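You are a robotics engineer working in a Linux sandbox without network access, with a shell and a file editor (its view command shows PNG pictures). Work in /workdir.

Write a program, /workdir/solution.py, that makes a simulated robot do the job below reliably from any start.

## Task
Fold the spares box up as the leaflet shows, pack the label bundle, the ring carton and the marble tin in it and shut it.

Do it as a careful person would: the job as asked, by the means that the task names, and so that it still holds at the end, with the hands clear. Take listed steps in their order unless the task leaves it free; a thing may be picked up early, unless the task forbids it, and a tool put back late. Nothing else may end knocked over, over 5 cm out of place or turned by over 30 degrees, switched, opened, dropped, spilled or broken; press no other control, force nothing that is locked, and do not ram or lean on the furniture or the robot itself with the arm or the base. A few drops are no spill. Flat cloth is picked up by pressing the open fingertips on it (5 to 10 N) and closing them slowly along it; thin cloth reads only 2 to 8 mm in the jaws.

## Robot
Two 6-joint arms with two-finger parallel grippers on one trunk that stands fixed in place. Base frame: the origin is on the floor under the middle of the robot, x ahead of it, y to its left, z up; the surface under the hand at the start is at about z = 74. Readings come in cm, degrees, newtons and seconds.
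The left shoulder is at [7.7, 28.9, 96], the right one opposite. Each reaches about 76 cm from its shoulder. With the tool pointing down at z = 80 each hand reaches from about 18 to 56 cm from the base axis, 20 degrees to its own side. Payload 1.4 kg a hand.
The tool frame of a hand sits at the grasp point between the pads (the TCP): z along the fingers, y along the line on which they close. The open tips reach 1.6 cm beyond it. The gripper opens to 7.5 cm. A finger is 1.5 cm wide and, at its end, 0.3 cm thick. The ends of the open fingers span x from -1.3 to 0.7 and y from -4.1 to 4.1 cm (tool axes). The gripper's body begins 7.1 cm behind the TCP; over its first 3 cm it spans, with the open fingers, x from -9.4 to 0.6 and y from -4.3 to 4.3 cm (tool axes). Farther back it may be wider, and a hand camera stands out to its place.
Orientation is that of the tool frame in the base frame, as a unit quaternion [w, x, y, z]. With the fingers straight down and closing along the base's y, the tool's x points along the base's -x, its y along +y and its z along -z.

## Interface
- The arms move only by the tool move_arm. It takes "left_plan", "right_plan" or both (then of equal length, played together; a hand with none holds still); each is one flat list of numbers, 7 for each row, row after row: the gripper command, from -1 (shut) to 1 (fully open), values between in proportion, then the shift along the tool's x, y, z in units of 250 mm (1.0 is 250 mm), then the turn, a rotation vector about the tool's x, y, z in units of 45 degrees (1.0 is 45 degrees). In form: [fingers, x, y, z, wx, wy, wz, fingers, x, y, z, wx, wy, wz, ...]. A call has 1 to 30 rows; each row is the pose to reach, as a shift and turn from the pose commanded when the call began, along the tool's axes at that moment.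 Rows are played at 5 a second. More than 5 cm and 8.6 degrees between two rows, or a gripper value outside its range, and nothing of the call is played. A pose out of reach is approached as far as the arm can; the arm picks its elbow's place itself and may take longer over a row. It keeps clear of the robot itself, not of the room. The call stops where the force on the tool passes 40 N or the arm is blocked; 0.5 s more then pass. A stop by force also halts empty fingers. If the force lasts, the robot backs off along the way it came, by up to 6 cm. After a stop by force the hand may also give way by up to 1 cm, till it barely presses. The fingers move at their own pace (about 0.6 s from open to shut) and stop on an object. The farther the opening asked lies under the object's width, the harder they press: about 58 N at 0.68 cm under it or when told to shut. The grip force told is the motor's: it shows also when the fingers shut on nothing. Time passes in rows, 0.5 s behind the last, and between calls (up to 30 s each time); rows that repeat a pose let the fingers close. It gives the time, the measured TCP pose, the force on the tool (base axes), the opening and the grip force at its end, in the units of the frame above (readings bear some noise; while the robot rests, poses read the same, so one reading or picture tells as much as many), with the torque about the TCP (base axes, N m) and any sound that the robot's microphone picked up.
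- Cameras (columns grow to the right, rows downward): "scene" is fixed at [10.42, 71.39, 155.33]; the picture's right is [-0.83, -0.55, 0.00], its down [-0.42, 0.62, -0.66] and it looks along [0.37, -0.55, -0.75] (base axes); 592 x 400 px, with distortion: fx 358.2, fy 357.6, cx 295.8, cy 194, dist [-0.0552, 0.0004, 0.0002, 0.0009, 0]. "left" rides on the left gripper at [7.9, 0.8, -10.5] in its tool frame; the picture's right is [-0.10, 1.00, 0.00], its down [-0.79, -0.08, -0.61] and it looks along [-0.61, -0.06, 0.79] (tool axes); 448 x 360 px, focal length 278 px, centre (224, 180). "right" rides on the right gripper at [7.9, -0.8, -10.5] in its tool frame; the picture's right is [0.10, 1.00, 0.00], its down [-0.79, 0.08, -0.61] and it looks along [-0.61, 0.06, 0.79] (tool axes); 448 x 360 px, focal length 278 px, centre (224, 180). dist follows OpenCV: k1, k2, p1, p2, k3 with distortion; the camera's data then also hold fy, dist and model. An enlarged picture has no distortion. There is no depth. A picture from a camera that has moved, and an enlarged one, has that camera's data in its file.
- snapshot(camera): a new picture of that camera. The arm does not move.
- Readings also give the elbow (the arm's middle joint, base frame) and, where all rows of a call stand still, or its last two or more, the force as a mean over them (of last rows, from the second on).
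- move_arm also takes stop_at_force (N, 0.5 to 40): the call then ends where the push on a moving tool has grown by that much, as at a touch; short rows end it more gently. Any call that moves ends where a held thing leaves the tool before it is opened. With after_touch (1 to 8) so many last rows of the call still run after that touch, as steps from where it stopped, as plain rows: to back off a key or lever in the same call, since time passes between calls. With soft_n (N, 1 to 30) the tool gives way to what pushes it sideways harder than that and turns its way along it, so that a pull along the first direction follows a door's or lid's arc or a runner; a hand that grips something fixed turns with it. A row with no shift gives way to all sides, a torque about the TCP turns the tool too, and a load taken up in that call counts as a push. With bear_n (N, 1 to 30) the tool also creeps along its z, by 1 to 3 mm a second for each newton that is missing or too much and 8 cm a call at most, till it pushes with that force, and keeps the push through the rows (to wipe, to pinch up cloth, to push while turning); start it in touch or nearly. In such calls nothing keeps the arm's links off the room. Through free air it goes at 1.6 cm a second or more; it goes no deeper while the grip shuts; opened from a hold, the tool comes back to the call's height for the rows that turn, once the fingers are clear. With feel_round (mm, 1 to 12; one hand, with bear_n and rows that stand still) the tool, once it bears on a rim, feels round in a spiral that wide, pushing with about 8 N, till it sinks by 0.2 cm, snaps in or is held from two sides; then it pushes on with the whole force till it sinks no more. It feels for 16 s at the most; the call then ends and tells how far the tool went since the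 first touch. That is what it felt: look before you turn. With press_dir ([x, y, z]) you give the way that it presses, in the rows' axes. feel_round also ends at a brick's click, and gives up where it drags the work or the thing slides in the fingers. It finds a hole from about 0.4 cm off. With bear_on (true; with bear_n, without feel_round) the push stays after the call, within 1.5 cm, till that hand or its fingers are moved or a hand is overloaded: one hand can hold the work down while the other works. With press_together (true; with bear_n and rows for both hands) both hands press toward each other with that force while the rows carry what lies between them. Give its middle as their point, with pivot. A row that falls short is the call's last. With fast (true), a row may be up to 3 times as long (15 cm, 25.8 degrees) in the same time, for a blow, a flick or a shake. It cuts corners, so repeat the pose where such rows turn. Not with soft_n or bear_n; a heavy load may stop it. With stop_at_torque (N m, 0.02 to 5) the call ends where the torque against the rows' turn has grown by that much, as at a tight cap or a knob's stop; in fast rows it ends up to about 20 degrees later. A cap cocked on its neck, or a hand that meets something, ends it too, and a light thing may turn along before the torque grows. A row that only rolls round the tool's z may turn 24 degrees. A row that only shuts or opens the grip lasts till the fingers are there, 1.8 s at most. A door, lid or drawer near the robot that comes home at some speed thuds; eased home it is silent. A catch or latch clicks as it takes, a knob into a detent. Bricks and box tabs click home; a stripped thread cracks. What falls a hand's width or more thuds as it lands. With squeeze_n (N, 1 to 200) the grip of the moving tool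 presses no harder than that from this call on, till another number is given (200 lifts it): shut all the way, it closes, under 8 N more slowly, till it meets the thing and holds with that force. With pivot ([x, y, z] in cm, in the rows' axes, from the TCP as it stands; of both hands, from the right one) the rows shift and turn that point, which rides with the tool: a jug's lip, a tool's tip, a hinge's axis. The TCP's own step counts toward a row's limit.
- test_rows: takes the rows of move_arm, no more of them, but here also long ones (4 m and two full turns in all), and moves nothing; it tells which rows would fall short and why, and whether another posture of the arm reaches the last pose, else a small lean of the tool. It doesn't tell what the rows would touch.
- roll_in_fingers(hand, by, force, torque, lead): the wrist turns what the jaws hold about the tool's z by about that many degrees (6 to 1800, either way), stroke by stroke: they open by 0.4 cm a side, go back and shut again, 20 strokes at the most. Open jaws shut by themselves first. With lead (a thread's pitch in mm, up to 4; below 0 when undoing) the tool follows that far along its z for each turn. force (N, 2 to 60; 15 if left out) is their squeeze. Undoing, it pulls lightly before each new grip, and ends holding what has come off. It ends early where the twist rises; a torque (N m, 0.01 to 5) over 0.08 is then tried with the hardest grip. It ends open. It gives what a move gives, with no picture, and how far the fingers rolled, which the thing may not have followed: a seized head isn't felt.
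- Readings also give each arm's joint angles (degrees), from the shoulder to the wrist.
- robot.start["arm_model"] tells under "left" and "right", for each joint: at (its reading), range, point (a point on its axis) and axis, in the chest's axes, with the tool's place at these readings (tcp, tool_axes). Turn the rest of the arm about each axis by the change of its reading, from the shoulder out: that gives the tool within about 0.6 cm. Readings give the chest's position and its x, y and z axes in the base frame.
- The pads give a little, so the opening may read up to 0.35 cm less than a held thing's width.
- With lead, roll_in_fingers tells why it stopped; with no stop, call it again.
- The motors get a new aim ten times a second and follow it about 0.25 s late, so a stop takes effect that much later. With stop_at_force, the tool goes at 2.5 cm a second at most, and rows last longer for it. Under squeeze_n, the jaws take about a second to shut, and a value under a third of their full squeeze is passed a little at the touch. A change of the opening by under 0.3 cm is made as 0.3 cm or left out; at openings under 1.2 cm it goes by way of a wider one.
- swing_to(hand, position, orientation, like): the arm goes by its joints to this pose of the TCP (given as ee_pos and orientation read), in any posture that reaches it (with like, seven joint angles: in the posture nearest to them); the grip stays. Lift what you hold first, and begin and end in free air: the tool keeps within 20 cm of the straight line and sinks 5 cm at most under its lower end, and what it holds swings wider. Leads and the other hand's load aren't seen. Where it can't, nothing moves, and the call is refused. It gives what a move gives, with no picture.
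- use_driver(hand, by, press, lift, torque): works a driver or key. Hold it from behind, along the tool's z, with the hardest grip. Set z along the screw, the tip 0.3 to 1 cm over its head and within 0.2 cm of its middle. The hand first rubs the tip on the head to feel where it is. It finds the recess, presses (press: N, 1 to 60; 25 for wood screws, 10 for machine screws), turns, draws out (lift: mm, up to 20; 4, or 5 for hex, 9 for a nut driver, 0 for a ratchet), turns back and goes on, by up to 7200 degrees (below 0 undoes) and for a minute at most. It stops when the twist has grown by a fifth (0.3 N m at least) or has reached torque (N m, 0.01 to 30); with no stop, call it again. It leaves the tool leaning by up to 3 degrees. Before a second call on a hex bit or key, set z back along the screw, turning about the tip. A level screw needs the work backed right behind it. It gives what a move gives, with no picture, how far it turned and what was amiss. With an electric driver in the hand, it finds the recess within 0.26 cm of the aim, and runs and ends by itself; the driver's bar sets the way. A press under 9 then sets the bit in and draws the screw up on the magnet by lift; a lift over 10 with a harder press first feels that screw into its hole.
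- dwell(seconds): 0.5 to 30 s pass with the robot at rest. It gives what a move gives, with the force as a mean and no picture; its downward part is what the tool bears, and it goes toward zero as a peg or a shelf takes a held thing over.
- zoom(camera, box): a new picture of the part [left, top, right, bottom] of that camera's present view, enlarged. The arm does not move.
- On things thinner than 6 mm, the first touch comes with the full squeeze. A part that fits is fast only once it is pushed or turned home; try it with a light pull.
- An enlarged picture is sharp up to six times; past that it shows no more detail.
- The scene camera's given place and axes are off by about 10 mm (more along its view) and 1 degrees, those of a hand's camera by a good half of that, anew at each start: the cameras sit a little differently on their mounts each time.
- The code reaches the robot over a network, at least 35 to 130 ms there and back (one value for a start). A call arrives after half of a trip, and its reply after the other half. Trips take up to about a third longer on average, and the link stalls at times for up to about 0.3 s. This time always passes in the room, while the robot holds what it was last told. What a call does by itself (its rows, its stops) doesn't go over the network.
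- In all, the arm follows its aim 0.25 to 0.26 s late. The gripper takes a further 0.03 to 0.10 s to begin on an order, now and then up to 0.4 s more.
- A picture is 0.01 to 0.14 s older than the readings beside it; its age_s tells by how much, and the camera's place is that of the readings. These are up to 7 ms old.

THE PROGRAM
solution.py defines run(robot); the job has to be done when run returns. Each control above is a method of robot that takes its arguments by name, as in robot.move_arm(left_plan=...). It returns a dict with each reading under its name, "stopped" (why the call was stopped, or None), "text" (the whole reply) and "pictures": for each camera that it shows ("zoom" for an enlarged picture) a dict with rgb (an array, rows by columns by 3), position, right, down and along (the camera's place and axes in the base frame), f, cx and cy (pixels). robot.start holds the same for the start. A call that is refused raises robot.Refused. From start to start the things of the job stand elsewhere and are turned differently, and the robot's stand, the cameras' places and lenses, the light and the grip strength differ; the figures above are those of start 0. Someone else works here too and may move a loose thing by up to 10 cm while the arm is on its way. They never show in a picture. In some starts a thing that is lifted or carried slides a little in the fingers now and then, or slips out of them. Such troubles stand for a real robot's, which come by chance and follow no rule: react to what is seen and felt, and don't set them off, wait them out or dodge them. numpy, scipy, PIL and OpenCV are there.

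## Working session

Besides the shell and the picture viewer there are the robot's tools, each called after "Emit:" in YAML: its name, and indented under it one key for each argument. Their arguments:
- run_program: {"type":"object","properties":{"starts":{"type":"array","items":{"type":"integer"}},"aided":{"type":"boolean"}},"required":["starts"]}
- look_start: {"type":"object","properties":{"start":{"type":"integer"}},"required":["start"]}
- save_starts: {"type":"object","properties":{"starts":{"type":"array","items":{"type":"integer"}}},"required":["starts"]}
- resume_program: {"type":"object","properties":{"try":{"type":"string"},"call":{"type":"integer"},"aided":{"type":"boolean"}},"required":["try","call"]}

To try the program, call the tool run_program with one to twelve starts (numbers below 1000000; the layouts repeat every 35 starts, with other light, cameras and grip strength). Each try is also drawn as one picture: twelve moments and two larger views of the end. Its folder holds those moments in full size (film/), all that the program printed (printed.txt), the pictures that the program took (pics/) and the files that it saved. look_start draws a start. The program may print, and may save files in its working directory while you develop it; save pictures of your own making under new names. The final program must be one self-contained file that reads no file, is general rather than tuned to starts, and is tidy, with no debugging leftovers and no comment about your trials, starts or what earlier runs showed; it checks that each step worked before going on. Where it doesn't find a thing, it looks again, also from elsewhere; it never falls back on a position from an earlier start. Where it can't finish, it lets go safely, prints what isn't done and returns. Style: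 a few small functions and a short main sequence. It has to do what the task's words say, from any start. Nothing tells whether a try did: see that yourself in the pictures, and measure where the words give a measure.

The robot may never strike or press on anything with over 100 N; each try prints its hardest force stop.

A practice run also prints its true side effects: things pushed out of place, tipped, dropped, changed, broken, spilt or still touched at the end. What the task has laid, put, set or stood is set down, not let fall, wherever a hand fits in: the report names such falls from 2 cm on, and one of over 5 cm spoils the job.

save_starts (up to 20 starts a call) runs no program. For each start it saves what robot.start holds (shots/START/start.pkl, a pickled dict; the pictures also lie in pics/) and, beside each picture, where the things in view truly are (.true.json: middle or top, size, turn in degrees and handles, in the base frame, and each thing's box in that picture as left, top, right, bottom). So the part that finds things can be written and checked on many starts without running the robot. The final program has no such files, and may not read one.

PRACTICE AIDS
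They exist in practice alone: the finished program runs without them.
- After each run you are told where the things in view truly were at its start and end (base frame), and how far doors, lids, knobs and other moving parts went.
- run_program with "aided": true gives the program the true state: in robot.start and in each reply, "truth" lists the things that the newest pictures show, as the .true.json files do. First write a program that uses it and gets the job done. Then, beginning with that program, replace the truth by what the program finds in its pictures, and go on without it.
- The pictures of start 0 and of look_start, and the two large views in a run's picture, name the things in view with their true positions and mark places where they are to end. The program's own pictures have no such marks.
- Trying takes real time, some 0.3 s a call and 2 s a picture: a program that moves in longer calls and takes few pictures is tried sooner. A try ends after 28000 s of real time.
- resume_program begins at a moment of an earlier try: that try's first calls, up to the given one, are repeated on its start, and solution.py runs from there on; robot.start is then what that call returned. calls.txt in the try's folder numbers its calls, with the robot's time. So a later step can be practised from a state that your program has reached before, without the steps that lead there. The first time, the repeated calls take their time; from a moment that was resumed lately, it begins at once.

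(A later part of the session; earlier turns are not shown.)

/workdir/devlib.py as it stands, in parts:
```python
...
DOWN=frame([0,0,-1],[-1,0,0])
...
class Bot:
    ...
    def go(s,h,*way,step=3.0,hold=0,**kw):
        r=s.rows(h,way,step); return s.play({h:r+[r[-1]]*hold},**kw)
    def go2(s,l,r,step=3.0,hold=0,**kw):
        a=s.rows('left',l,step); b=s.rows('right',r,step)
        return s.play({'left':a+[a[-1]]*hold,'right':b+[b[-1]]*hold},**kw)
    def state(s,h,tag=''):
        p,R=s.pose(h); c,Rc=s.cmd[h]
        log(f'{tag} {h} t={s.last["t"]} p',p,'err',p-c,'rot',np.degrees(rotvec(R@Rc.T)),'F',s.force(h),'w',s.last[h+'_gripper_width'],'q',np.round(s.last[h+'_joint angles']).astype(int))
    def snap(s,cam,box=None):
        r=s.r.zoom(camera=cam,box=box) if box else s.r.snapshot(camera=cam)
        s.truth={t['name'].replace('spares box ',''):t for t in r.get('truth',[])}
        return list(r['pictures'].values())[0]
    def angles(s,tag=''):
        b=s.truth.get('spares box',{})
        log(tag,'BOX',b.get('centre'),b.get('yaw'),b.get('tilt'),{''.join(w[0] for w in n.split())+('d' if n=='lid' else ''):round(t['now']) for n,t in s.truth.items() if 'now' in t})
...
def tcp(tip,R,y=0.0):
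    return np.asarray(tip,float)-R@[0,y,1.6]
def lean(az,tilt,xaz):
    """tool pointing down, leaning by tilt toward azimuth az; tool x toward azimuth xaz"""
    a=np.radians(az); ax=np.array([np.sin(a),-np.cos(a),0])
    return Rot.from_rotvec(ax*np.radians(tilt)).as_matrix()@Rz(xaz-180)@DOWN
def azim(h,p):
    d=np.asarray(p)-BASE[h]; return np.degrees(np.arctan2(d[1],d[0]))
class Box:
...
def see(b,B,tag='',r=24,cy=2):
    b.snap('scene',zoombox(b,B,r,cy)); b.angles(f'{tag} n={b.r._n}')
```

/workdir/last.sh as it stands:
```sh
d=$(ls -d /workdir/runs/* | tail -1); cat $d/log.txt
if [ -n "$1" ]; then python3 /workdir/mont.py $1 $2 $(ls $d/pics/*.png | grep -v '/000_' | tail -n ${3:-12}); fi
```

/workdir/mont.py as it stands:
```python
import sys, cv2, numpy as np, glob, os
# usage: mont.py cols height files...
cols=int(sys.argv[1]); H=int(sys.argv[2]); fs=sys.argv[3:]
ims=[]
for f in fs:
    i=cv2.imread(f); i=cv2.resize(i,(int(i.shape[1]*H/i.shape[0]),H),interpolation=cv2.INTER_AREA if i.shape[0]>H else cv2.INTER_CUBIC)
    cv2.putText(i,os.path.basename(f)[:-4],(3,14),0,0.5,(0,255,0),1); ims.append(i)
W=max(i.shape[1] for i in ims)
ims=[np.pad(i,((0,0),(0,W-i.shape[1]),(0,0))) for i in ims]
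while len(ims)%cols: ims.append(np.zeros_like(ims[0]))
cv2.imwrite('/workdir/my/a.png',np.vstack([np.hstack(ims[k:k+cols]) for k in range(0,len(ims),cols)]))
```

```bash
cd /workdir; ./last.sh 4 270
```

```text
[46.28 65.9  55.61 33.49 90.   -0.  ] [ 13.2   14.17 149.2    4.79  91.91  99.01]
 left t=3.4 p [31.36 19.97 79.62] err [ 0.08 -0.18  0.28] rot [-0.45 -0.49 -1.18] F [-0.53 -0.17  1.8 ] w 7.51 q [ 13   6   0 147  14  91  98]
 right t=3.4 p [44.45 10.26 78.92] err [-0.43 -0.39  0.47] rot [ 0.02  0.59 -0.66] F [-3.71 -3.77  0.25] w 0.0 q [46 61  0 56 38 90  1]
1 right t=4.6 p [44.69 10.54 77.27] err [-0.19 -0.11  0.82] rot [ 0.37  0.34 -0.6 ] F [-2.81 -3.21  0.76] w 0.0 q [46 63  0 56 35 90  1]
0 right t=5.8 p [45.16 11.02 77.11] err [0.28 0.37 1.66] rot [ 1.35 -0.75 -0.64] F [-0.5  -0.79  1.51] w 0.0 q [46 64  0 56 33 90  1]
-0.5 right t=6.9 p [45.15 10.96 76.81] err [0.27 0.31 1.86] rot [ 1.2  -0.69 -0.65] F [-0.9  -1.12  3.25] w 0.0 q [46 64  0 56 33 90  1]
-1 right t=8.1 p [45.15 10.96 76.76] err [0.27 0.31 2.31] rot [ 1.2  -0.69 -0.65] F [-2.42 -2.49  5.12] w 0.0 q [46 64  0 56 33 90  1]
-1.5 right t=9.3 p [45.1  10.99 76.73] err [0.22 0.34 2.78] rot [ 1.2  -0.69 -0.65] F [-5.53 -5.69  6.63] w 0.0 q [46 64  0 56 33 90  1]
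1 left t=10.5 p [31.26 20.02 77.7 ] err [-0.02 -0.13  0.36] rot [-0.39 -0.09 -0.85] F [ 0.07 -0.02  1.46] w 7.51 q [ 13  11   0 148   9  91  98]
0 left t=11.7 p [31.48 19.97 76.85] err [ 0.2  -0.18  0.51] rot [-0.47 -0.17 -0.86] F [-0.19 -0.1   1.73] w 7.51 q [ 13  13   0 148   6  91  98]
-0.5 left t=12.9 p [31.48 20.   76.44] err [ 0.2  -0.15  0.6 ] rot [-0.38  0.07 -0.85] F [-0.56 -0.08  5.23] w 7.51 q [ 13  14   0 149   5  91  98]
-1 left t=14.1 p [31.46 19.99 76.4 ] err [ 0.18 -0.16  1.06] rot [-0.38  0.07 -0.85] F [-2.56  1.72 13.8 ] w 7.48 q [ 13  14   0 149   5  91  98]
-16 left t=15.2 p [31.55 20.03 76.36] err [-0.73 -0.05  0.72] rot [-0.54  1.22 -0.54] F [-4.64  1.6  12.63] w 7.51 q [ 13  15   0 147   7  91  98]
-15 left t=16.4 p [31.67 20.03 76.17] err [-1.6   0.02  0.53] rot [-0.47  3.33 -0.55] F [-5.61  1.91 15.21] w 7.51 q [ 12  17   0 145  10  90  98]
-14.5 left t=17.6 p [31.72 20.   76.1 ] err [-2.05  0.03  0.46] rot [-0.42  4.3  -0.63] F [-5.55  2.1  14.96] w 7.51 q [ 12  18   0 144  11  90  98]
-14 left t=18.8 p [31.76 20.02 76.03] err [-2.51  0.08  0.39] rot [-0.39  5.12 -0.71] F [-6.13  1.7  15.07] w 7.51 q [ 12  18   0 143  12  90  97]
 BOX [44.8, 16.2, 74.1] -4.0 0 {'ls': 0, 'fw': 0, 'wt': 0, 'lbe': 0, 'iw': 0, 'rfe': 0, 'rs': 0, 'lfe': 0, 'bw': 0, 'llw': 0, 'rbe': 0}
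(-14, 0.5) left t=20.5 p [31.79 20.02 76.13] err [-2.48  0.08 -0.71] rot [-0.37  5.12 -0.87] F [-3.11  0.07  2.89] w 7.51 q [ 12  18   0 143  12  90  97]
 BOX [44.8, 16.2, 74.1] -4.0 0 {'ls': 0, 'fw': 0, 'wt': 0, 'lbe': 0, 'iw': 0, 'rfe': 0, 'rs': 0, 'lfe': 0, 'bw': 0, 'llw': 0, 'rbe': 0}
(-13.8, 1.5) left t=22.1 p [33.8  19.89 77.21] err [-0.67 -0.03 -0.63] rot [-0.19  1.37 -0.67] F [ 0.36  0.   -2.23] w 7.51 q [ 12  17   0 141  12  91  97]
 BOX [44.9, 16.2, 74.2] -4.0 0 {'ls': 0, 'fw': 0, 'wt': 0, 'lbe': 0, 'iw': 0, 'rfe': 0, 'rs': 0, 'bw': 0, 'lfe': 0, 'llw': 0, 'rbe': 0}
(-13, 2.5) left t=23.8 p [34.51 19.78 78.06] err [-0.76 -0.09 -0.78] rot [-0.03  1.52 -0.65] F [-0.11 -0.02 -2.16] w 7.51 q [ 12  16   0 139  14  91  97]
 BOX [44.9, 16.2, 74.1] -4.0 0 {'fw': 0, 'ls': 0, 'wt': 0, 'lbe': 0, 'iw': 0, 'rfe': 0, 'rs': 0, 'bw': 0, 'lfe': 0, 'llw': 0, 'rbe': 0}
(-12, 3) left t=25.5 p [35.77 19.53 78.96] err [-0.5  -0.27 -0.38] rot [-0.22  0.88 -0.59] F [-1.03  0.12 -1.27] w 7.51 q [ 12  16   0 136  17  91  97]
 BOX [44.9, 16.3, 74.1] -4.0 0 {'fw': 0, 'ls': 0, 'wt': 0, 'lbe': 0, 'iw': 0, 'rfe': 0, 'bw': 0, 'rs': 0, 'lfe': 0, 'llw': 0, 'rbe': 0}
(-10, 3) left t=27.4 p [38.23 19.42 79.52] err [-0.03 -0.24  0.18] rot [-0.48 -0.25 -0.04] F [-2.92 -0.24  0.54] w 7.51 q [ 11  18   0 131  18  91  97]
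 BOX [44.9, 16.3, 74.1] -4.0 0 {'fw': 0, 'wt': 0, 'ls': 0, 'iw': 0, 'lbe': 0, 'bw': 0, 'rfe': 0, 'rs': 0, 'lfe': 0, 'llw': 0, 'ld': 0}
 n=28 BOX [44.9, 16.3, 74.1] -4.0 0 {'fw': 0, 'ls': 0, 'wt': 0, 'lbe': 0, 'iw': 0, 'rfe': 0, 'rs': 0, 'lfe': 0, 'bw': 0, 'llw': 0, 'rbe': 0}
```

View /workdir/my/a.png

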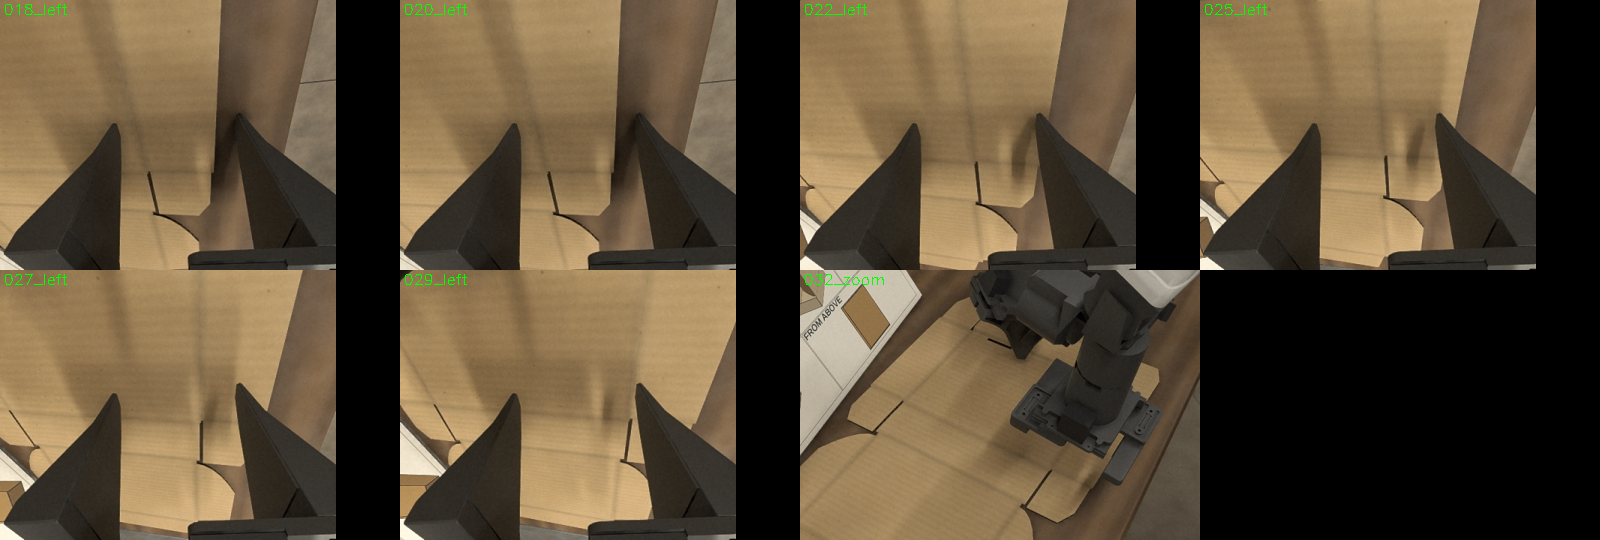

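```bash
cd /workdir; cat > solution.py <<'E'
import sys; sys.path.insert(0,'/workdir')
from devlib import *
def run(robot):
    b=Bot(robot); B=Box([44.7,16.2],-4)
    hp=B(1,-5); a=azim('right',hp); Rr=lean(a,25,a+180)
    Rl=lean(B.yaw,20,B.yaw-90)
    yb=3.75*np.sign(Rl[:,1]@-B.R[:,0])
    b.go2([(tcp(B(-16.3,3,3),Rl,yb),Rl,1)],[(tcp(hp+[0,0,3],Rr),Rr,-1)],hold=2)
    b.go('right',(tcp(hp+[0,0,-1.5],Rr),Rr),step=1,hold=2); b.state('right')
    for z in (0,-0.3):
        b.go('left',(tcp(B(-16.3,3,z),Rl,yb),Rl),step=1,hold=2); b.state('left',z)
    for x in (-15.5,-14.5,-13.5):
        b.go('left',(tcp(B(x,3,0.0),Rl,yb),Rl),hold=2); b.state('left',x)
    b.snap('left'); b.angles()
    for x,z in ((-13.5,0.7),(-13.5,1.5),(-13,2.5),(-12,3),(-10,3),(-8,3)):
        b.go('left',(tcp(B(x,3,z),Rl,yb),Rl),step=0.5,hold=2); b.state('left',(x,z)); b.snap('left'); b.angles()
    b.go('left',(tcp(B(-16,3,3),Rl,yb),Rl),step=1,hold=2); see(b,B)
E
```

```text
(no output)
```

Emit:
run_program:
  starts: [19]
  aided: true

```text
start 19: the program ran to its end; ended at 25 s after 22 calls; force stops 0; side effects: sp box is still touched; picture: runs/008_start19/film.png
truly, at the start (base frame, cm): spares box middle [44.7, 16.2, 74.1], turned -4.0 degrees; label bundle middle [55.2, -19.2, 74.9], turned -164.0 degrees; spares box inside top [44.7, 16.3, 74.3], turned -4.0 degrees; ring carton middle [63.3, -8.6, 75.0], turned -128.0 degrees; marble tin middle [43.2, -15.2, 75.0], turned -51.0 degrees; spares box left side middle [31.9, 17.0, 74.1], turned to 0.0 degrees (shut 90.0, open 0.0); spares box left front ear middle [31.3, 6.5, 74.1], turned to -0.0 degrees (shut 90.0, open 0.0); spindle gear middle [43.9, -28.5, 77.5], turned -90.0 degrees; spares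 box front wall middle [44.1, 5.6, 74.1], turned to -0.0 degrees (shut 90.0, open 0.0); spares box left back ear middle [32.6, 27.5, 74.1], turned to 0.0 degrees (shut 90.0, open 0.0); big gear middle [34.4, -36.5, 77.0], turned -90.0 degrees; spares box wall top middle [43.9, 2.6, 74.1], turned to -0.0 degrees (shut 90.0, open 0.0); spindle gear middle [52.4, -28.5, 77.5], turned -90.0 degrees; spares box inner wall middle [43.7, -0.3, 74.1], turned to -0.0 degrees (shut 90.0, open 0.0); spares box back wall middle [45.4, 26.7, 74.1], turned to -0.0 degrees (shut 90.0, open 0.0); idler gear middle [45.4, -37.5, 75.4], turned -90.0 degrees
truly, at the end (base frame, cm): spares box middle [45.2, 16.5, 74.1], turned -4.0 degrees; spares box inside top [45.2, 16.7, 74.3], turned -4.0 degrees; ring carton middle [63.3, -8.6, 75.0], turned -128.0 degrees; marble tin middle [43.2, -15.2, 75.0], turned -51.0 degrees; spares box front wall middle [44.5, 6.0, 74.2], turned to 0.0 degrees (shut 90.0, open 0.0); spares box left side middle [32.4, 17.4, 74.2], turned to 0.0 degrees (shut 90.0, open 0.0); spares box wall top middle [44.3, 3.0, 74.2], turned to -0.0 degrees (shut 90.0, open 0.0); spares box left back ear middle [33.2, 27.9, 74.2], turned to 0.0 degrees (shut 90.0, open 0.0); spares box inner wall middle [44.1, 0.0, 74.2], turned to -0.0 degrees (shut 90.0, open 0.0); spares box right front ear middle [57.3, 5.1, 74.2], turned to 0.0 degrees (shut 90.0, open 0.0); spares box right side middle [58.0, 15.6, 74.2], turned to 0.0 degrees (shut 90.0, open 0.0); spares box back wall middle [46.0, 27.1, 74.1], turned to -0.0 degrees (shut 90.0, open 0.0); spares box left lid wing middle [35.0, 38.2, 74.2], turned to 0.0 degrees (shut 90.0, open 0.0); spares box right back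 ear middle [58.7, 26.1, 74.2], turned to 0.0 degrees (shut 90.0, open 0.0); spares box lid middle [46.7, 37.1, 74.1], turned to 0.0 degrees (shut 90.0, open 0.0); spares box right lid wing middle [58.4, 36.6, 74.2], turned to 0.0 degrees (shut 90.0, open 0.0)
truly, parts that move: spares box left side turns from 90 (shut) to 0 (open) degrees: 0 at the start, 0 to 0 on the way, 0 at the end; spares box left front ear turns from 90 (shut) to 0 (open) degrees: -0 at the start, -0 to -0 on the way, 0 at the end; spares box front wall turns from 90 (shut) to 0 (open) degrees: -0 at the start, -0 to -0 on the way, 0 at the end; spares box left back ear turns from 90 (shut) to 0 (open) degrees: 0 at the start, 0 to 0 on the way, 0 at the end; spares box wall top turns from 90 (shut) to 0 (open) degrees: -0 at the start, -0 to -0 on the way, -0 at the end; spares box inner wall turns from 90 (shut) to 0 (open) degrees: -0 at the start, -0 to -0 on the way, -0 at the end; spares box back wall turns from 90 (shut) to 0 (open) degrees: -0 at the start, -0 to -0 on the way, -0 at the end; spares box right front ear turns from 90 (shut) to 0 (open) degrees: -0 at the start, -0 to -0 on the way, 0 at the end
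```

```bash
cd /workdir; ./last.sh 4 270 | cut -c1-150
```

```text
 right t=5.4 p [45.2  10.92 76.76] err [0.32 0.27 2.81] rot [ 1.08 -0.53 -0.39] F [-1.47 -1.66  5.73] w 0.0 q [46 64  0 56 34 90  0]
0 left t=7.0 p [31.79 19.97 77.12] err [ 0.17 -0.15  0.33] rot [-0.36 -0.37 -0.59] F [ 0.34 -0.23  1.64] w 7.51 q [ 14  10   0 156  -6  93  99]
-0.3 left t=8.2 p [31.78 19.97 76.99] err [ 0.16 -0.15  0.5 ] rot [-0.27 -0.29 -0.57] F [-1.17  1.55  5.62] w 7.48 q [ 14  11   0 156  -7  93  99]
-15.5 left t=9.3 p [31.88 20.08 76.95] err [-0.54  0.01  0.16] rot [-0.2   0.46 -0.4 ] F [-4.59  2.12  9.41] w 7.51 q [ 14  11   0 155  -6  93  99]
-14.5 left t=10.5 p [32.01 20.11 76.79] err [-1.4   0.11  0.  ] rot [-0.05  2.34 -0.38] F [-6.84  2.16 12.83] w 7.51 q [ 13  12   0 153  -3  92  99]
-13.5 left t=11.7 p [32.14 20.1  76.67] err [-2.27  0.17 -0.12] rot [ 0.15  4.2  -0.7 ] F [-7.69  2.31 13.75] w 7.51 q [ 13  13   0 151   0  92  98]
 BOX [44.9, 16.3, 74.1] -3.0 0 {'ls': 0, 'fw': 0, 'wt': 0, 'lbe': 0, 'iw': 0, 'rfe': 0, 'rs': 0, 'lfe': 0, 'bw': 0, 'llw': 0, 'rbe': 0}
(-13.5, 0.7) left t=13.2 p [32.98 20.01 77.01] err [-1.43  0.08 -0.48] rot [ 0.08  2.57 -0.61] F [-2.26  0.28  0.83] w 7.51 q [ 13  13   0 150  -1  92
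 BOX [45.2, 16.5, 74.1] -4.0 0 {'ls': 0, 'fw': 0, 'wt': 0, 'lbe': 0, 'iw': 0, 'rfe': 0, 'lfe': 0, 'rs': 0, 'bw': 0, 'llw': 0, 'rbe': 0}
(-13.5, 1.5) left t=14.7 p [33.8  19.85 77.75] err [-0.61 -0.08 -0.54] rot [-0.13  1.11 -0.64] F [-0.38 -0.11 -2.46] w 7.51 q [ 13  12   0 150   0  92
 BOX [45.2, 16.5, 74.1] -4.0 0 {'fw': 0, 'ls': 0, 'wt': 0, 'lbe': 0, 'iw': 0, 'rfe': 0, 'rs': 0, 'lfe': 0, 'bw': 0, 'llw': 0, 'rbe': 0}
(-13, 2.5) left t=16.3 p [34.24 19.8  78.66] err [-0.67 -0.09 -0.63] rot [-0.13  1.11 -0.64] F [-0.01  0.04 -2.21] w 7.51 q [ 13  11   0 148   3  92  
 BOX [45.2, 16.5, 74.1] -4.0 0 {'fw': 0, 'ls': 0, 'wt': 0, 'lbe': 0, 'iw': 0, 'rfe': 0, 'rs': 0, 'lfe': 0, 'bw': 0, 'llw': 0, 'rbe': 0}
(-12, 3) left t=18.0 p [35.41 19.71 79.4 ] err [-0.5  -0.11 -0.39] rot [-0.3   0.54 -0.25] F [-0.92 -0.3  -1.04] w 7.51 q [ 13  11   0 145   5  92  98
 BOX [45.2, 16.5, 74.1] -4.0 0 {'fw': 0, 'ls': 0, 'wt': 0, 'lbe': 0, 'iw': 0, 'rfe': 0, 'rs': 0, 'bw': 0, 'lfe': 0, 'llw': 0, 'rbe': 0}
(-10, 3) left t=19.9 p [37.78 19.43 79.98] err [-0.12 -0.25  0.19] rot [-0.39 -0.44  0.07] F [-2.71 -0.25  0.37] w 7.51 q [ 12  13   0 140   6  92  98
 BOX [45.2, 16.5, 74.1] -4.0 0 {'fw': 0, 'wt': 0, 'ls': 0, 'iw': 0, 'lbe': 0, 'bw': 0, 'rfe': 0, 'rs': 0, 'lfe': 0, 'llw': 0, 'ld': 0}
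(-8, 3) left t=22.0 p [39.82 19.4  79.95] err [-0.08 -0.14  0.16] rot [-0.32 -0.69  0.08] F [-2.9   0.07  0.79] w 7.51 q [ 12  16   0 136   7  92  97]
 BOX [45.2, 16.5, 74.1] -4.0 0 {'fw': 0, 'wt': 0, 'ls': 0, 'iw': 0, 'bw': 0, 'lbe': 0, 'rfe': 0, 'rs': 0, 'lfe': 0, 'ld': 0, 'llw': 0}
 n=23 BOX [45.2, 16.5, 74.1] -4.0 0 {'fw': 0, 'ls': 0, 'wt': 0, 'lbe': 0, 'iw': 0, 'rfe': 0, 'rs': 0, 'lfe': 0, 'bw': 0, 'llw': 0, 'rbe': 0}
```

View /workdir/my/a.png

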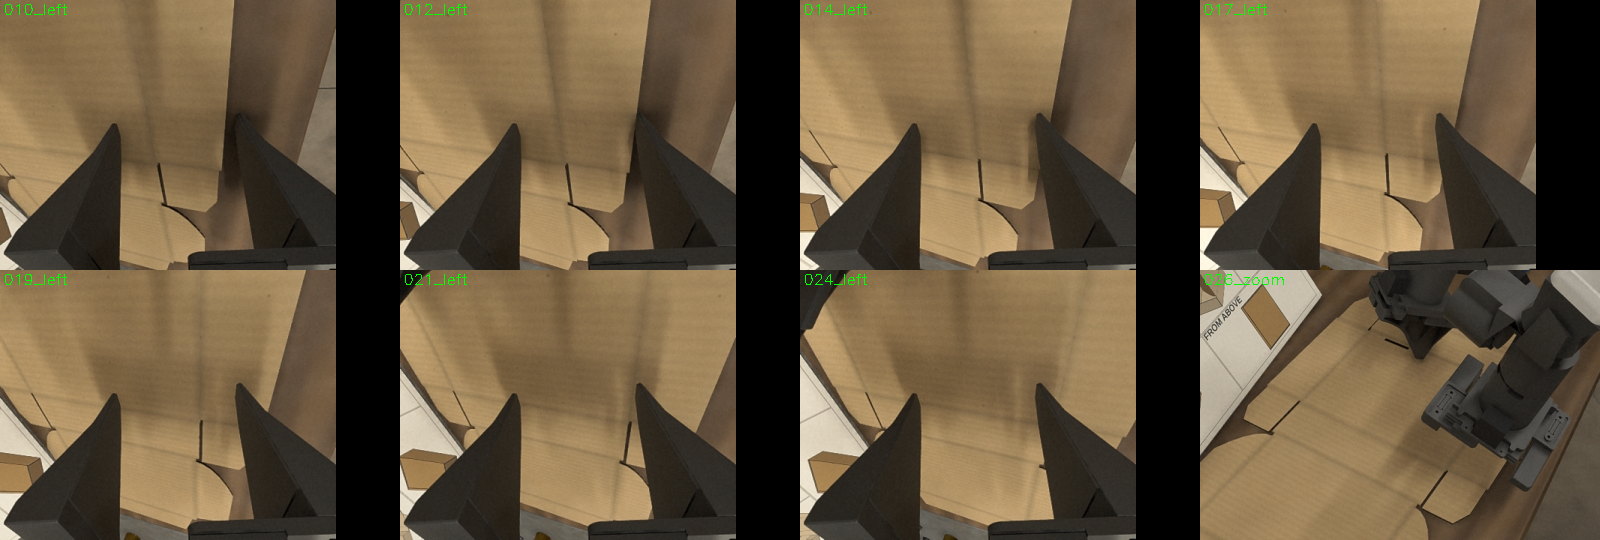

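```bash
cd /workdir; cat > solution.py <<'E'
import sys; sys.path.insert(0,'/workdir')
from devlib import *
def run(robot):
    b=Bot(robot); B=Box([44.7,16.2],-4)
    def pose(ax,z,w,t):
        R=lean(B.yaw,t,B.yaw-90); ya=w/2*np.sign(R[:,1]@B.R[:,0])
        return (tcp(B(ax,2,z),R,ya),R,w/3.75-1)
    b.go('left',pose(-8.7,3,7.5,2),hold=2)
    for z in (0.3,-0.5):
        b.go('left',pose(-8.7,z,7.5,2),step=1,hold=2); b.state('left',z)
    b.snap('left'); b.angles()
    p,R,g=pose(-8.7,-0.5,6.6,2)
    b.go('left',(p,R,-1),hold=4,squeeze_n=5); b.state('left','squeezed'); b.snap('left'); b.angles()
    for t in (-3,-8,-14,-20,-28):
        p,R,g=pose(-8.7,-0.5,6.6,t)
        b.go('left',(p,R,-1),step=0.2,hold=2); b.state('left',t); b.snap('left'); b.angles()
    see(b,B)
E
```

```text
(no output)
```

Emit:
run_program:
  starts: [19]
  aided: true

```text
start 19: the program ran to its end; ended at 16 s after 17 calls; force stops 0; side effects: none; picture: runs/009_start19/film.png
truly, at the start (base frame, cm): spares box middle [44.7, 16.2, 74.1], turned -4.0 degrees; label bundle middle [55.2, -19.2, 74.9], turned -164.0 degrees; spares box inside top [44.7, 16.3, 74.3], turned -4.0 degrees; ring carton middle [63.3, -8.6, 75.0], turned -128.0 degrees; marble tin middle [43.2, -15.2, 75.0], turned -51.0 degrees; spares box left side middle [31.9, 17.0, 74.1], turned to 0.0 degrees (shut 90.0, open 0.0); spares box left front ear middle [31.3, 6.5, 74.1], turned to -0.0 degrees (shut 90.0, open 0.0); spindle gear middle [43.9, -28.5, 77.5], turned -90.0 degrees; spares box front wall middle [44.1, 5.6, 74.1], turned to -0.0 degrees (shut 90.0, open 0.0); spares box left back ear middle [32.6, 27.5, 74.1], turned to 0.0 degrees (shut 90.0, open 0.0);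 big gear middle [34.4, -36.5, 77.0], turned -90.0 degrees; spares box wall top middle [43.9, 2.6, 74.1], turned to -0.0 degrees (shut 90.0, open 0.0); spindle gear middle [52.4, -28.5, 77.5], turned -90.0 degrees; spares box inner wall middle [43.7, -0.3, 74.1], turned to -0.0 degrees (shut 90.0, open 0.0); spares box back wall middle [45.4, 26.7, 74.1], turned to -0.0 degrees (shut 90.0, open 0.0); idler gear middle [45.4, -37.5, 75.4], turned -90.0 degrees
truly, at the end (base frame, cm): spares box middle [44.7, 16.1, 74.2], turned -4.0 degrees; label bundle middle [55.2, -19.2, 74.9], turned -164.0 degrees; ring carton middle [63.3, -8.6, 75.0], turned -128.0 degrees; marble tin middle [43.2, -15.2, 75.0], turned -51.0 degrees; spares box left side middle [31.9, 16.9, 74.2], turned to 0.4 degrees (shut 90.0, open 0.0); spares box left back ear middle [32.6, 27.4, 74.2], turned to 0.0 degrees (shut 90.0, open 0.0); spares box left front ear middle [31.3, 6.4, 74.2], turned to 0.0 degrees (shut 90.0, open 0.0); spares box back wall middle [45.4, 26.6, 74.2], turned to -0.0 degrees (shut 90.0, open 0.0); spares box front wall middle [44.0, 5.5, 74.2], turned to 0.0 degrees (shut 90.0, open 0.0); spares box left lid wing middle [34.3, 37.7, 74.2], turned to 0.0 degrees (shut 90.0, open 0.0); spares box wall top middle [43.8, 2.5, 74.2], turned to 0.0 degrees (shut 90.0, open 0.0); spares box lid middle [46.0, 36.7, 74.1], turned to 0.0 degrees (shut 90.0, open 0.0); spares box inner wall middle [43.7, -0.4, 74.2], turned to 0.0 degrees (shut 90.0, open 0.0); spindle gear middle [43.9, -28.5, 77.5], turned -90.0 degrees; spares box right side middle [57.5, 15.3, 74.2], turned to 0.0 degrees (shut 90.0, open 0.0); spares box right back ear middle [58.2, 25.7, 74.2], turned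 to 0.0 degrees (shut 90.0, open 0.0)
truly, parts that move: spares box left side turns from 90 (shut) to 0 (open) degrees: 0 at the start, 0 to 0.4 on the way, 0.4 at the end; spares box left front ear turns from 90 (shut) to 0 (open) degrees: -0 at the start, -0 to -0 on the way, 0 at the end; spares box front wall turns from 90 (shut) to 0 (open) degrees: -0 at the start, -0 to -0 on the way, 0 at the end; spares box left back ear turns from 90 (shut) to 0 (open) degrees: 0 at the start, 0 to 0 on the way, 0 at the end; spares box wall top turns from 90 (shut) to 0 (open) degrees: -0 at the start, -0 to -0 on the way, 0 at the end; spares box inner wall turns from 90 (shut) to 0 (open) degrees: -0 at the start, -0 to -0 on the way, 0 at the end; spares box back wall turns from 90 (shut) to 0 (open) degrees: -0 at the start, -0 to -0 on the way, -0 at the end; spares box left lid wing turns from 90 (shut) to 0 (open) degrees: 0 at the start, 0 to 0 on the way, 0 at the end
```

```bash
cd /workdir; ./last.sh 4 270 | cut -c1-130
```

```text
0.3 left t=4.8 p [32.63 18.89 76.13] err [ 0.26 -0.18  0.36] rot [-0.59 -0.58 -0.71] F [ 0.02 -0.15  1.41] w 7.51 q [ 14  22   0 1
-0.5 left t=6.0 p [32.66 18.9  75.78] err [ 0.29 -0.17  0.81] rot [-0.59 -0.57 -0.63] F [-1.74  0.41  6.85] w 7.48 q [ 14  23   0 
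 BOX [44.7, 16.2, 74.1] -4.0 0 {'ls': 0, 'lbe': 0, 'lfe': 0, 'bw': 0, 'fw': 0, 'llw': 0, 'wt': 0, 'ld': 0, 'iw': 0, 'rs': 0}
squeezed left t=7.7 p [32.76 18.87 75.79] err [-0.06 -0.17  0.81] rot [-0.67 -0.49 -0.63] F [-4.79  1.73  9.55] w 6.97 q [ 14  23 
 BOX [44.8, 16.2, 74.1] -4.0 0 {'ls': 0, 'lbe': 0, 'lfe': 0, 'bw': 0, 'fw': 0, 'llw': 0, 'wt': 0, 'ld': 0, 'iw': 0, 'rs': 0}
-3 left t=9.7 p [33.36 18.71 76.02] err [ 0.4  -0.32  0.75] rot [-0.49 -1.36 -0.45] F [-2.97  0.96  6.14] w 5.3 q [ 14  26   0 129
 BOX [45.0, 16.1, 74.2] -4.0 0 {'ls': 0, 'lbe': 0, 'lfe': 0, 'bw': 0, 'fw': 0, 'llw': 0, 'wt': 0, 'iw': 0, 'ld': 0, 'rs': 0}
-8 left t=11.2 p [33.85 18.67 76.12] err [ 0.73 -0.34  0.58] rot [-0.53 -2.14 -0.11] F [-1.96  0.02  2.79] w 3.06 q [ 13  29   0 1
 BOX [44.8, 16.1, 74.2] -4.0 0 {'ls': 0, 'lbe': 0, 'lfe': 0, 'bw': 0, 'fw': 0, 'wt': 0, 'llw': 0, 'iw': 0, 'ld': 0, 'rs': 0}
-14 left t=12.7 p [33.49 18.91 76.18] err [ 0.14 -0.09  0.33] rot [ 0.08 -0.92  0.23] F [-2.29 -0.3   1.17] w 0.54 q [ 12  34   0 
 BOX [44.7, 16.1, 74.2] -4.0 0 {'ls': 0, 'lbe': 0, 'lfe': 0, 'bw': 0, 'fw': 0, 'llw': 0, 'wt': 0, 'ld': 0, 'iw': 0, 'rs': 0}
-20 left t=14.2 p [33.82 19.   76.42] err [0.21 0.02 0.29] rot [ 0.52 -0.88  0.12] F [-2.57  0.34  0.67] w 0.0 q [ 12  39   0 109 
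 BOX [44.7, 16.1, 74.2] -4.0 0 {'ls': 0, 'lbe': 0, 'lfe': 0, 'bw': 0, 'fw': 0, 'llw': 0, 'wt': 0, 'ld': 0, 'iw': 0, 'rs': 0}
-28 left t=15.8 p [34.15 18.93 76.75] err [ 0.15 -0.02  0.29] rot [ 0.49 -1.26 -0.23] F [-3.16  0.12  0.61] w 0.0 q [12 45  0 99 6
 BOX [44.7, 16.1, 74.2] -4.0 0 {'ls': 0, 'lbe': 0, 'lfe': 0, 'bw': 0, 'fw': 0, 'llw': 0, 'wt': 0, 'ld': 0, 'iw': 0, 'rs': 0}
 n=18 BOX [44.7, 16.1, 74.2] -4.0 0 {'ls': 0, 'lbe': 0, 'lfe': 0, 'bw': 0, 'fw': 0, 'llw': 0, 'wt': 0, 'ld': 0, 'iw': 0, 'rs': 0}
```

View /workdir/my/a.png

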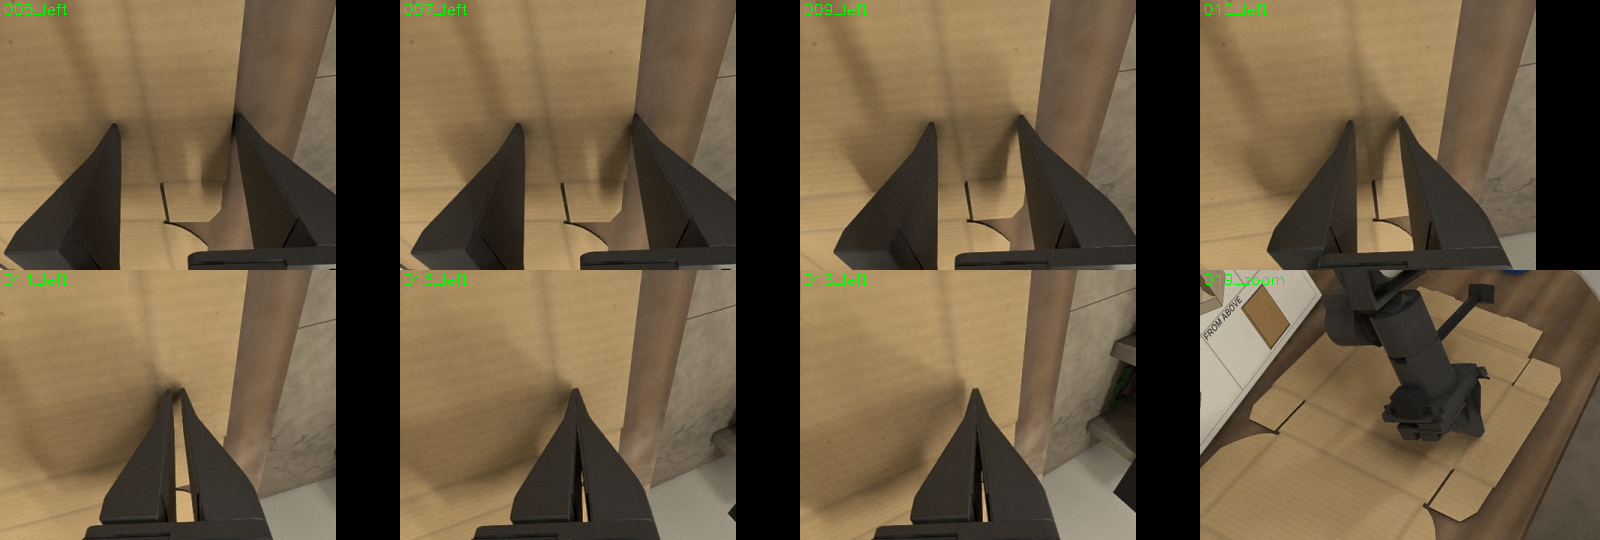

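```bash
cd /workdir; cat > solution.py <<'E'
import sys; sys.path.insert(0,'/workdir')
from devlib import *
def run(robot):
    b=Bot(robot); B=Box([44.7,16.2],-4)
    hp=B(1,3); a=azim('right',hp); Rr=lean(a,30,a+180)
    b.go2([([28,35,95],DOWN,1)],[(tcp(hp+[0,0,3],Rr),Rr,-1)],hold=2)
    b.go('right',(tcp(hp+[0,0,-1.5],Rr),Rr),step=1,hold=2); b.state('right')
    b.go('right',(tcp(hp+[-9,-6,-2.5],Rr),Rr),step=1,hold=2); b.state('right'); see(b,B)
    t=b.truth['spares box']; B=Box(t['centre'],t['yaw'])
    b.go('right',(tcp(hp+[-9,-6,3],Rr),Rr))
    hp=B(3,-5); a=azim('right',hp); Rr=lean(a,15,a+180)
    b.go('right',(tcp(hp+[0,0,3],Rr),Rr),hold=2)
    b.go('right',(tcp(hp+[0,0,-2],Rr),Rr),step=1,hold=2); b.state('right')
    Rl=lean(B.yaw,15,B.yaw-90); yb=3.75*np.sign(Rl[:,1]@-B.R[:,0])
    def L(x,z,tag=None,st=1):
        b.go('left',(tcp(B(x,3,z),Rl,yb),Rl),step=st,hold=2)
        if tag: b.state('left',(x,z)); b.snap('left'); b.angles()
    L(-17,4,st=3); L(-17,-1.2,1)
    L(-14.5,-1.2,1); L(-14,0,1); L(-13.5,1.5,1); L(-12,2.5,1); L(-10.5,2.5,1); L(-16,2.5,1)
E
```

```text
(no output)
```

Emit:
run_program:
  starts: [19]
  aided: true

```text
start 19: the program ran to its end; ended at 29 s after 22 calls; force stops 0; side effects: sp box is still touched; picture: runs/010_start19/film.png
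truly, at the start (base frame, cm): spares box middle [44.7, 16.2, 74.1], turned -4.0 degrees; label bundle middle [55.2, -19.2, 74.9], turned -164.0 degrees; spares box inside top [44.7, 16.3, 74.3], turned -4.0 degrees; ring carton middle [63.3, -8.6, 75.0], turned -128.0 degrees; marble tin middle [43.2, -15.2, 75.0], turned -51.0 degrees; spares box left side middle [31.9, 17.0, 74.1], turned to 0.0 degrees (shut 90.0, open 0.0); spares box left front ear middle [31.3, 6.5, 74.1], turned to -0.0 degrees (shut 90.0, open 0.0); spindle gear middle [43.9, -28.5, 77.5], turned -90.0 degrees; spares box front wall middle [44.1, 5.6, 74.1], turned to -0.0 degrees (shut 90.0, open 0.0); spares box left back ear middle [32.6, 27.5, 74.1], turned to 0.0 degrees (shut 90.0, open 0.0); big gear middle [34.4, -36.5, 77.0], turned -90.0 degrees; spares box wall top middle [43.9, 2.6, 74.1], turned to -0.0 degrees (shut 90.0, open 0.0); spindle gear middle [52.4, -28.5, 77.5], turned -90.0 degrees; spares box inner wall middle [43.7, -0.3, 74.1], turned to -0.0 degrees (shut 90.0, open 0.0); spares box back wall middle [45.4, 26.7, 74.1], turned to -0.0 degrees (shut 90.0, open 0.0); idler gear middle [45.4, -37.5, 75.4], turned -90.0 degrees
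truly, at the end (base frame, cm): spares box middle [40.8, 14.4, 74.1], turned -7.0 degrees; spares box inside top [40.8, 14.5, 74.3], turned -7.0 degrees; ring carton middle [63.3, -8.6, 75.0], turned -128.0 degrees; marble tin middle [43.2, -15.2, 75.0], turned -51.0 degrees; spares box front wall middle [39.5, 3.9, 74.2], turned to 0.0 degrees (shut 90.0, open 0.0); spares box left side middle [28.0, 15.9, 74.2], turned to 0.0 degrees (shut 90.0, open 0.0); spares box wall top middle [39.1, 0.9, 74.2], turned to 0.0 degrees (shut 90.0, open 0.0); spares box left back ear middle [29.3, 26.4, 74.2], turned to 0.0 degrees (shut 90.0, open 0.0); spares box inner wall middle [38.8, -2.0, 74.2], turned to 0.0 degrees (shut 90.0, open 0.0); spares box right front ear middle [52.2, 2.4, 74.2], turned to 0.0 degrees (shut 90.0, open 0.0); spares box right side middle [53.5, 12.8, 74.2], turned to 0.0 degrees (shut 90.0, open 0.0); spares box back wall middle [42.0, 24.9, 74.2], turned to 0.0 degrees (shut 90.0, open 0.0); spares box left front ear middle [26.8, 5.5, 74.2], turned to 0.0 degrees (shut 90.0, open 0.0); spares box left lid wing middle [31.6, 36.6, 74.2], turned to 0.0 degrees (shut 90.0, open 0.0); spares box right back ear middle [54.7, 23.3, 74.2], turned to 0.0 degrees (shut 90.0, open 0.0); spares box lid middle [43.2, 34.9, 74.2], turned to -0.0 degrees (shut 90.0, open 0.0)
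truly, parts that move: spares box left side turns from 90 (shut) to 0 (open) degrees: 0 at the start, 0 to 0 on the way, 0 at the end; spares box left front ear turns from 90 (shut) to 0 (open) degrees: -0 at the start, -0 to -0 on the way, 0 at the end; spares box front wall turns from 90 (shut) to 0 (open) degrees: -0 at the start, -0 to -0 on the way, 0 at the end; spares box left back ear turns from 90 (shut) to 0 (open) degrees: 0 at the start, 0 to 0 on the way, 0 at the end; spares box wall top turns from 90 (shut) to 0 (open) degrees: -0 at the start, -0 to -0 on the way, 0 at the end; spares box inner wall turns from 90 (shut) to 0 (open) degrees: -0 at the start, -0 to -0 on the way, 0 at the end; spares box back wall turns from 90 (shut) to 0 (open) degrees: -0 at the start, -0 to -0 on the way, 0 at the end; spares box right side turns from 90 (shut) to 0 (open) degrees: 0 at the start, 0 to 0 on the way, 0 at the end
```

```bash
cd /workdir; ./last.sh 4 270 | cut -c1-130
```

```text
  SHORT ['right hand out of reach, approached as far as the arm can: row 14 (row 14: the arm is stretched; short by 1.8 cm and 2.0
 right t=5.6 p [45.07 16.86 77.02] err [-0.33 -1.64  3.13] rot [ 0.23  0.92 -2.59] F [1.74 1.76 7.01] w 0.0 q [50 77  0 30 43 90  
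 right t=8.8 p [38.85 14.03 77.03] err [2.45 1.53 4.14] rot [ 6.35 -5.08 -2.38] F [4.21 3.43 4.57] w 0.0 q [54 51  0 86  5 93  4]
 n=5 BOX [41.2, 14.7, 74.1] -7.0 0 {'fw': 0, 'wt': 0, 'ls': 0, 'bw': 0, 'rs': 0, 'iw': 0, 'lfe': 0, 'rfe': 0, 'lbe': 0, 'rbe': 0, 
 right t=13.4 p [42.67  7.74 76.5 ] err [-0.61 -1.33  2.95] rot [-0.07 -0.01 -2.64] F [-0.32 -0.1   4.2 ] w 0.0 q [46 66  0 51 48 
(-17, -1.2) left t=18.8 p [27.77 19.25 75.56] err [-0.11 -0.11  0.24] rot [-0.38  0.29 -0.57] F [0.04 0.54 2.08] w 7.51 q [ 18  11
 BOX [40.7, 14.4, 74.2] -7.0 0 {'ls': 0, 'fw': 0, 'wt': 0, 'lbe': 0, 'iw': 0, 'rfe': 0, 'rs': 0, 'lfe': 0, 'bw': 0, 'llw': 0, 'rbe
(-14.5, -1.2) left t=20.5 p [28.03 19.4  75.2 ] err [-2.33  0.35 -0.12] rot [-0.48  3.56 -0.78] F [-11.68   4.03  17.49] w 7.48 q 
 BOX [40.7, 14.4, 74.1] -7.0 0 {'ls': 0, 'fw': 0, 'lbe': 0, 'wt': 0, 'iw': 0, 'rfe': 0, 'rs': 0, 'lfe': 0, 'bw': 0, 'llw': 0, 'rbe
(-14, 0) left t=21.9 p [28.1  19.36 75.47] err [-2.75  0.37 -1.05] rot [ 0.03  5.07 -0.82] F [-3.25  0.76 -2.91] w 7.51 q [ 16  14
 BOX [40.8, 14.4, 74.1] -7.0 0 {'ls': 0, 'fw': 0, 'lbe': 0, 'wt': 0, 'iw': 0, 'rfe': 0, 'rs': 0, 'lfe': 0, 'bw': 0, 'llw': 0, 'rbe
(-13.5, 1.5) left t=23.4 p [30.74 18.95 77.75] err [-0.61  0.02 -0.27] rot [-0.41  1.02 -0.59] F [-0.48 -0.77 -2.23] w 7.51 q [ 16
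 BOX [40.8, 14.4, 74.1] -7.0 0 {'fw': 0, 'ls': 0, 'wt': 0, 'lbe': 0, 'iw': 0, 'rfe': 0, 'rs': 0, 'bw': 0, 'lfe': 0, 'llw': 0, 'ld'
(-12, 2.5) left t=24.9 p [32.65 18.55 78.94] err [-0.19 -0.2  -0.08] rot [-0.58  0.13 -0.36] F [-1.1  -0.43 -0.45] w 7.51 q [ 16  
 BOX [40.8, 14.4, 74.1] -7.0 0 {'fw': 0, 'wt': 0, 'ls': 0, 'lbe': 0, 'iw': 0, 'rfe': 0, 'bw': 0, 'rs': 0, 'lfe': 0, 'llw': 0, 'ld'
(-10.5, 2.5) left t=26.4 p [34.25 18.28 79.24] err [-0.08 -0.29  0.22] rot [-0.72 -0.58 -0.2 ] F [-2.59  0.05  0.59] w 7.51 q [ 15
 BOX [40.8, 14.4, 74.1] -7.0 0 {'fw': 0, 'wt': 0, 'ls': 0, 'iw': 0, 'rfe': 0, 'lbe': 0, 'bw': 0, 'rs': 0, 'lfe': 0, 'llw': 0, 'ld'
(-16, 2.5) left t=28.6 p [28.83 19.24 78.85] err [-0.04  0.   -0.17] rot [-0.19  0.93 -0.47] F [ 2.04  0.   -0.73] w 7.51 q [ 17  
 BOX [40.8, 14.4, 74.1] -7.0 0 {'fw': 0, 'ls': 0, 'wt': 0, 'lbe': 0, 'iw': 0, 'rfe': 0, 'rs': 0, 'bw': 0, 'lfe': 0, 'llw': 0, 'rbe
```

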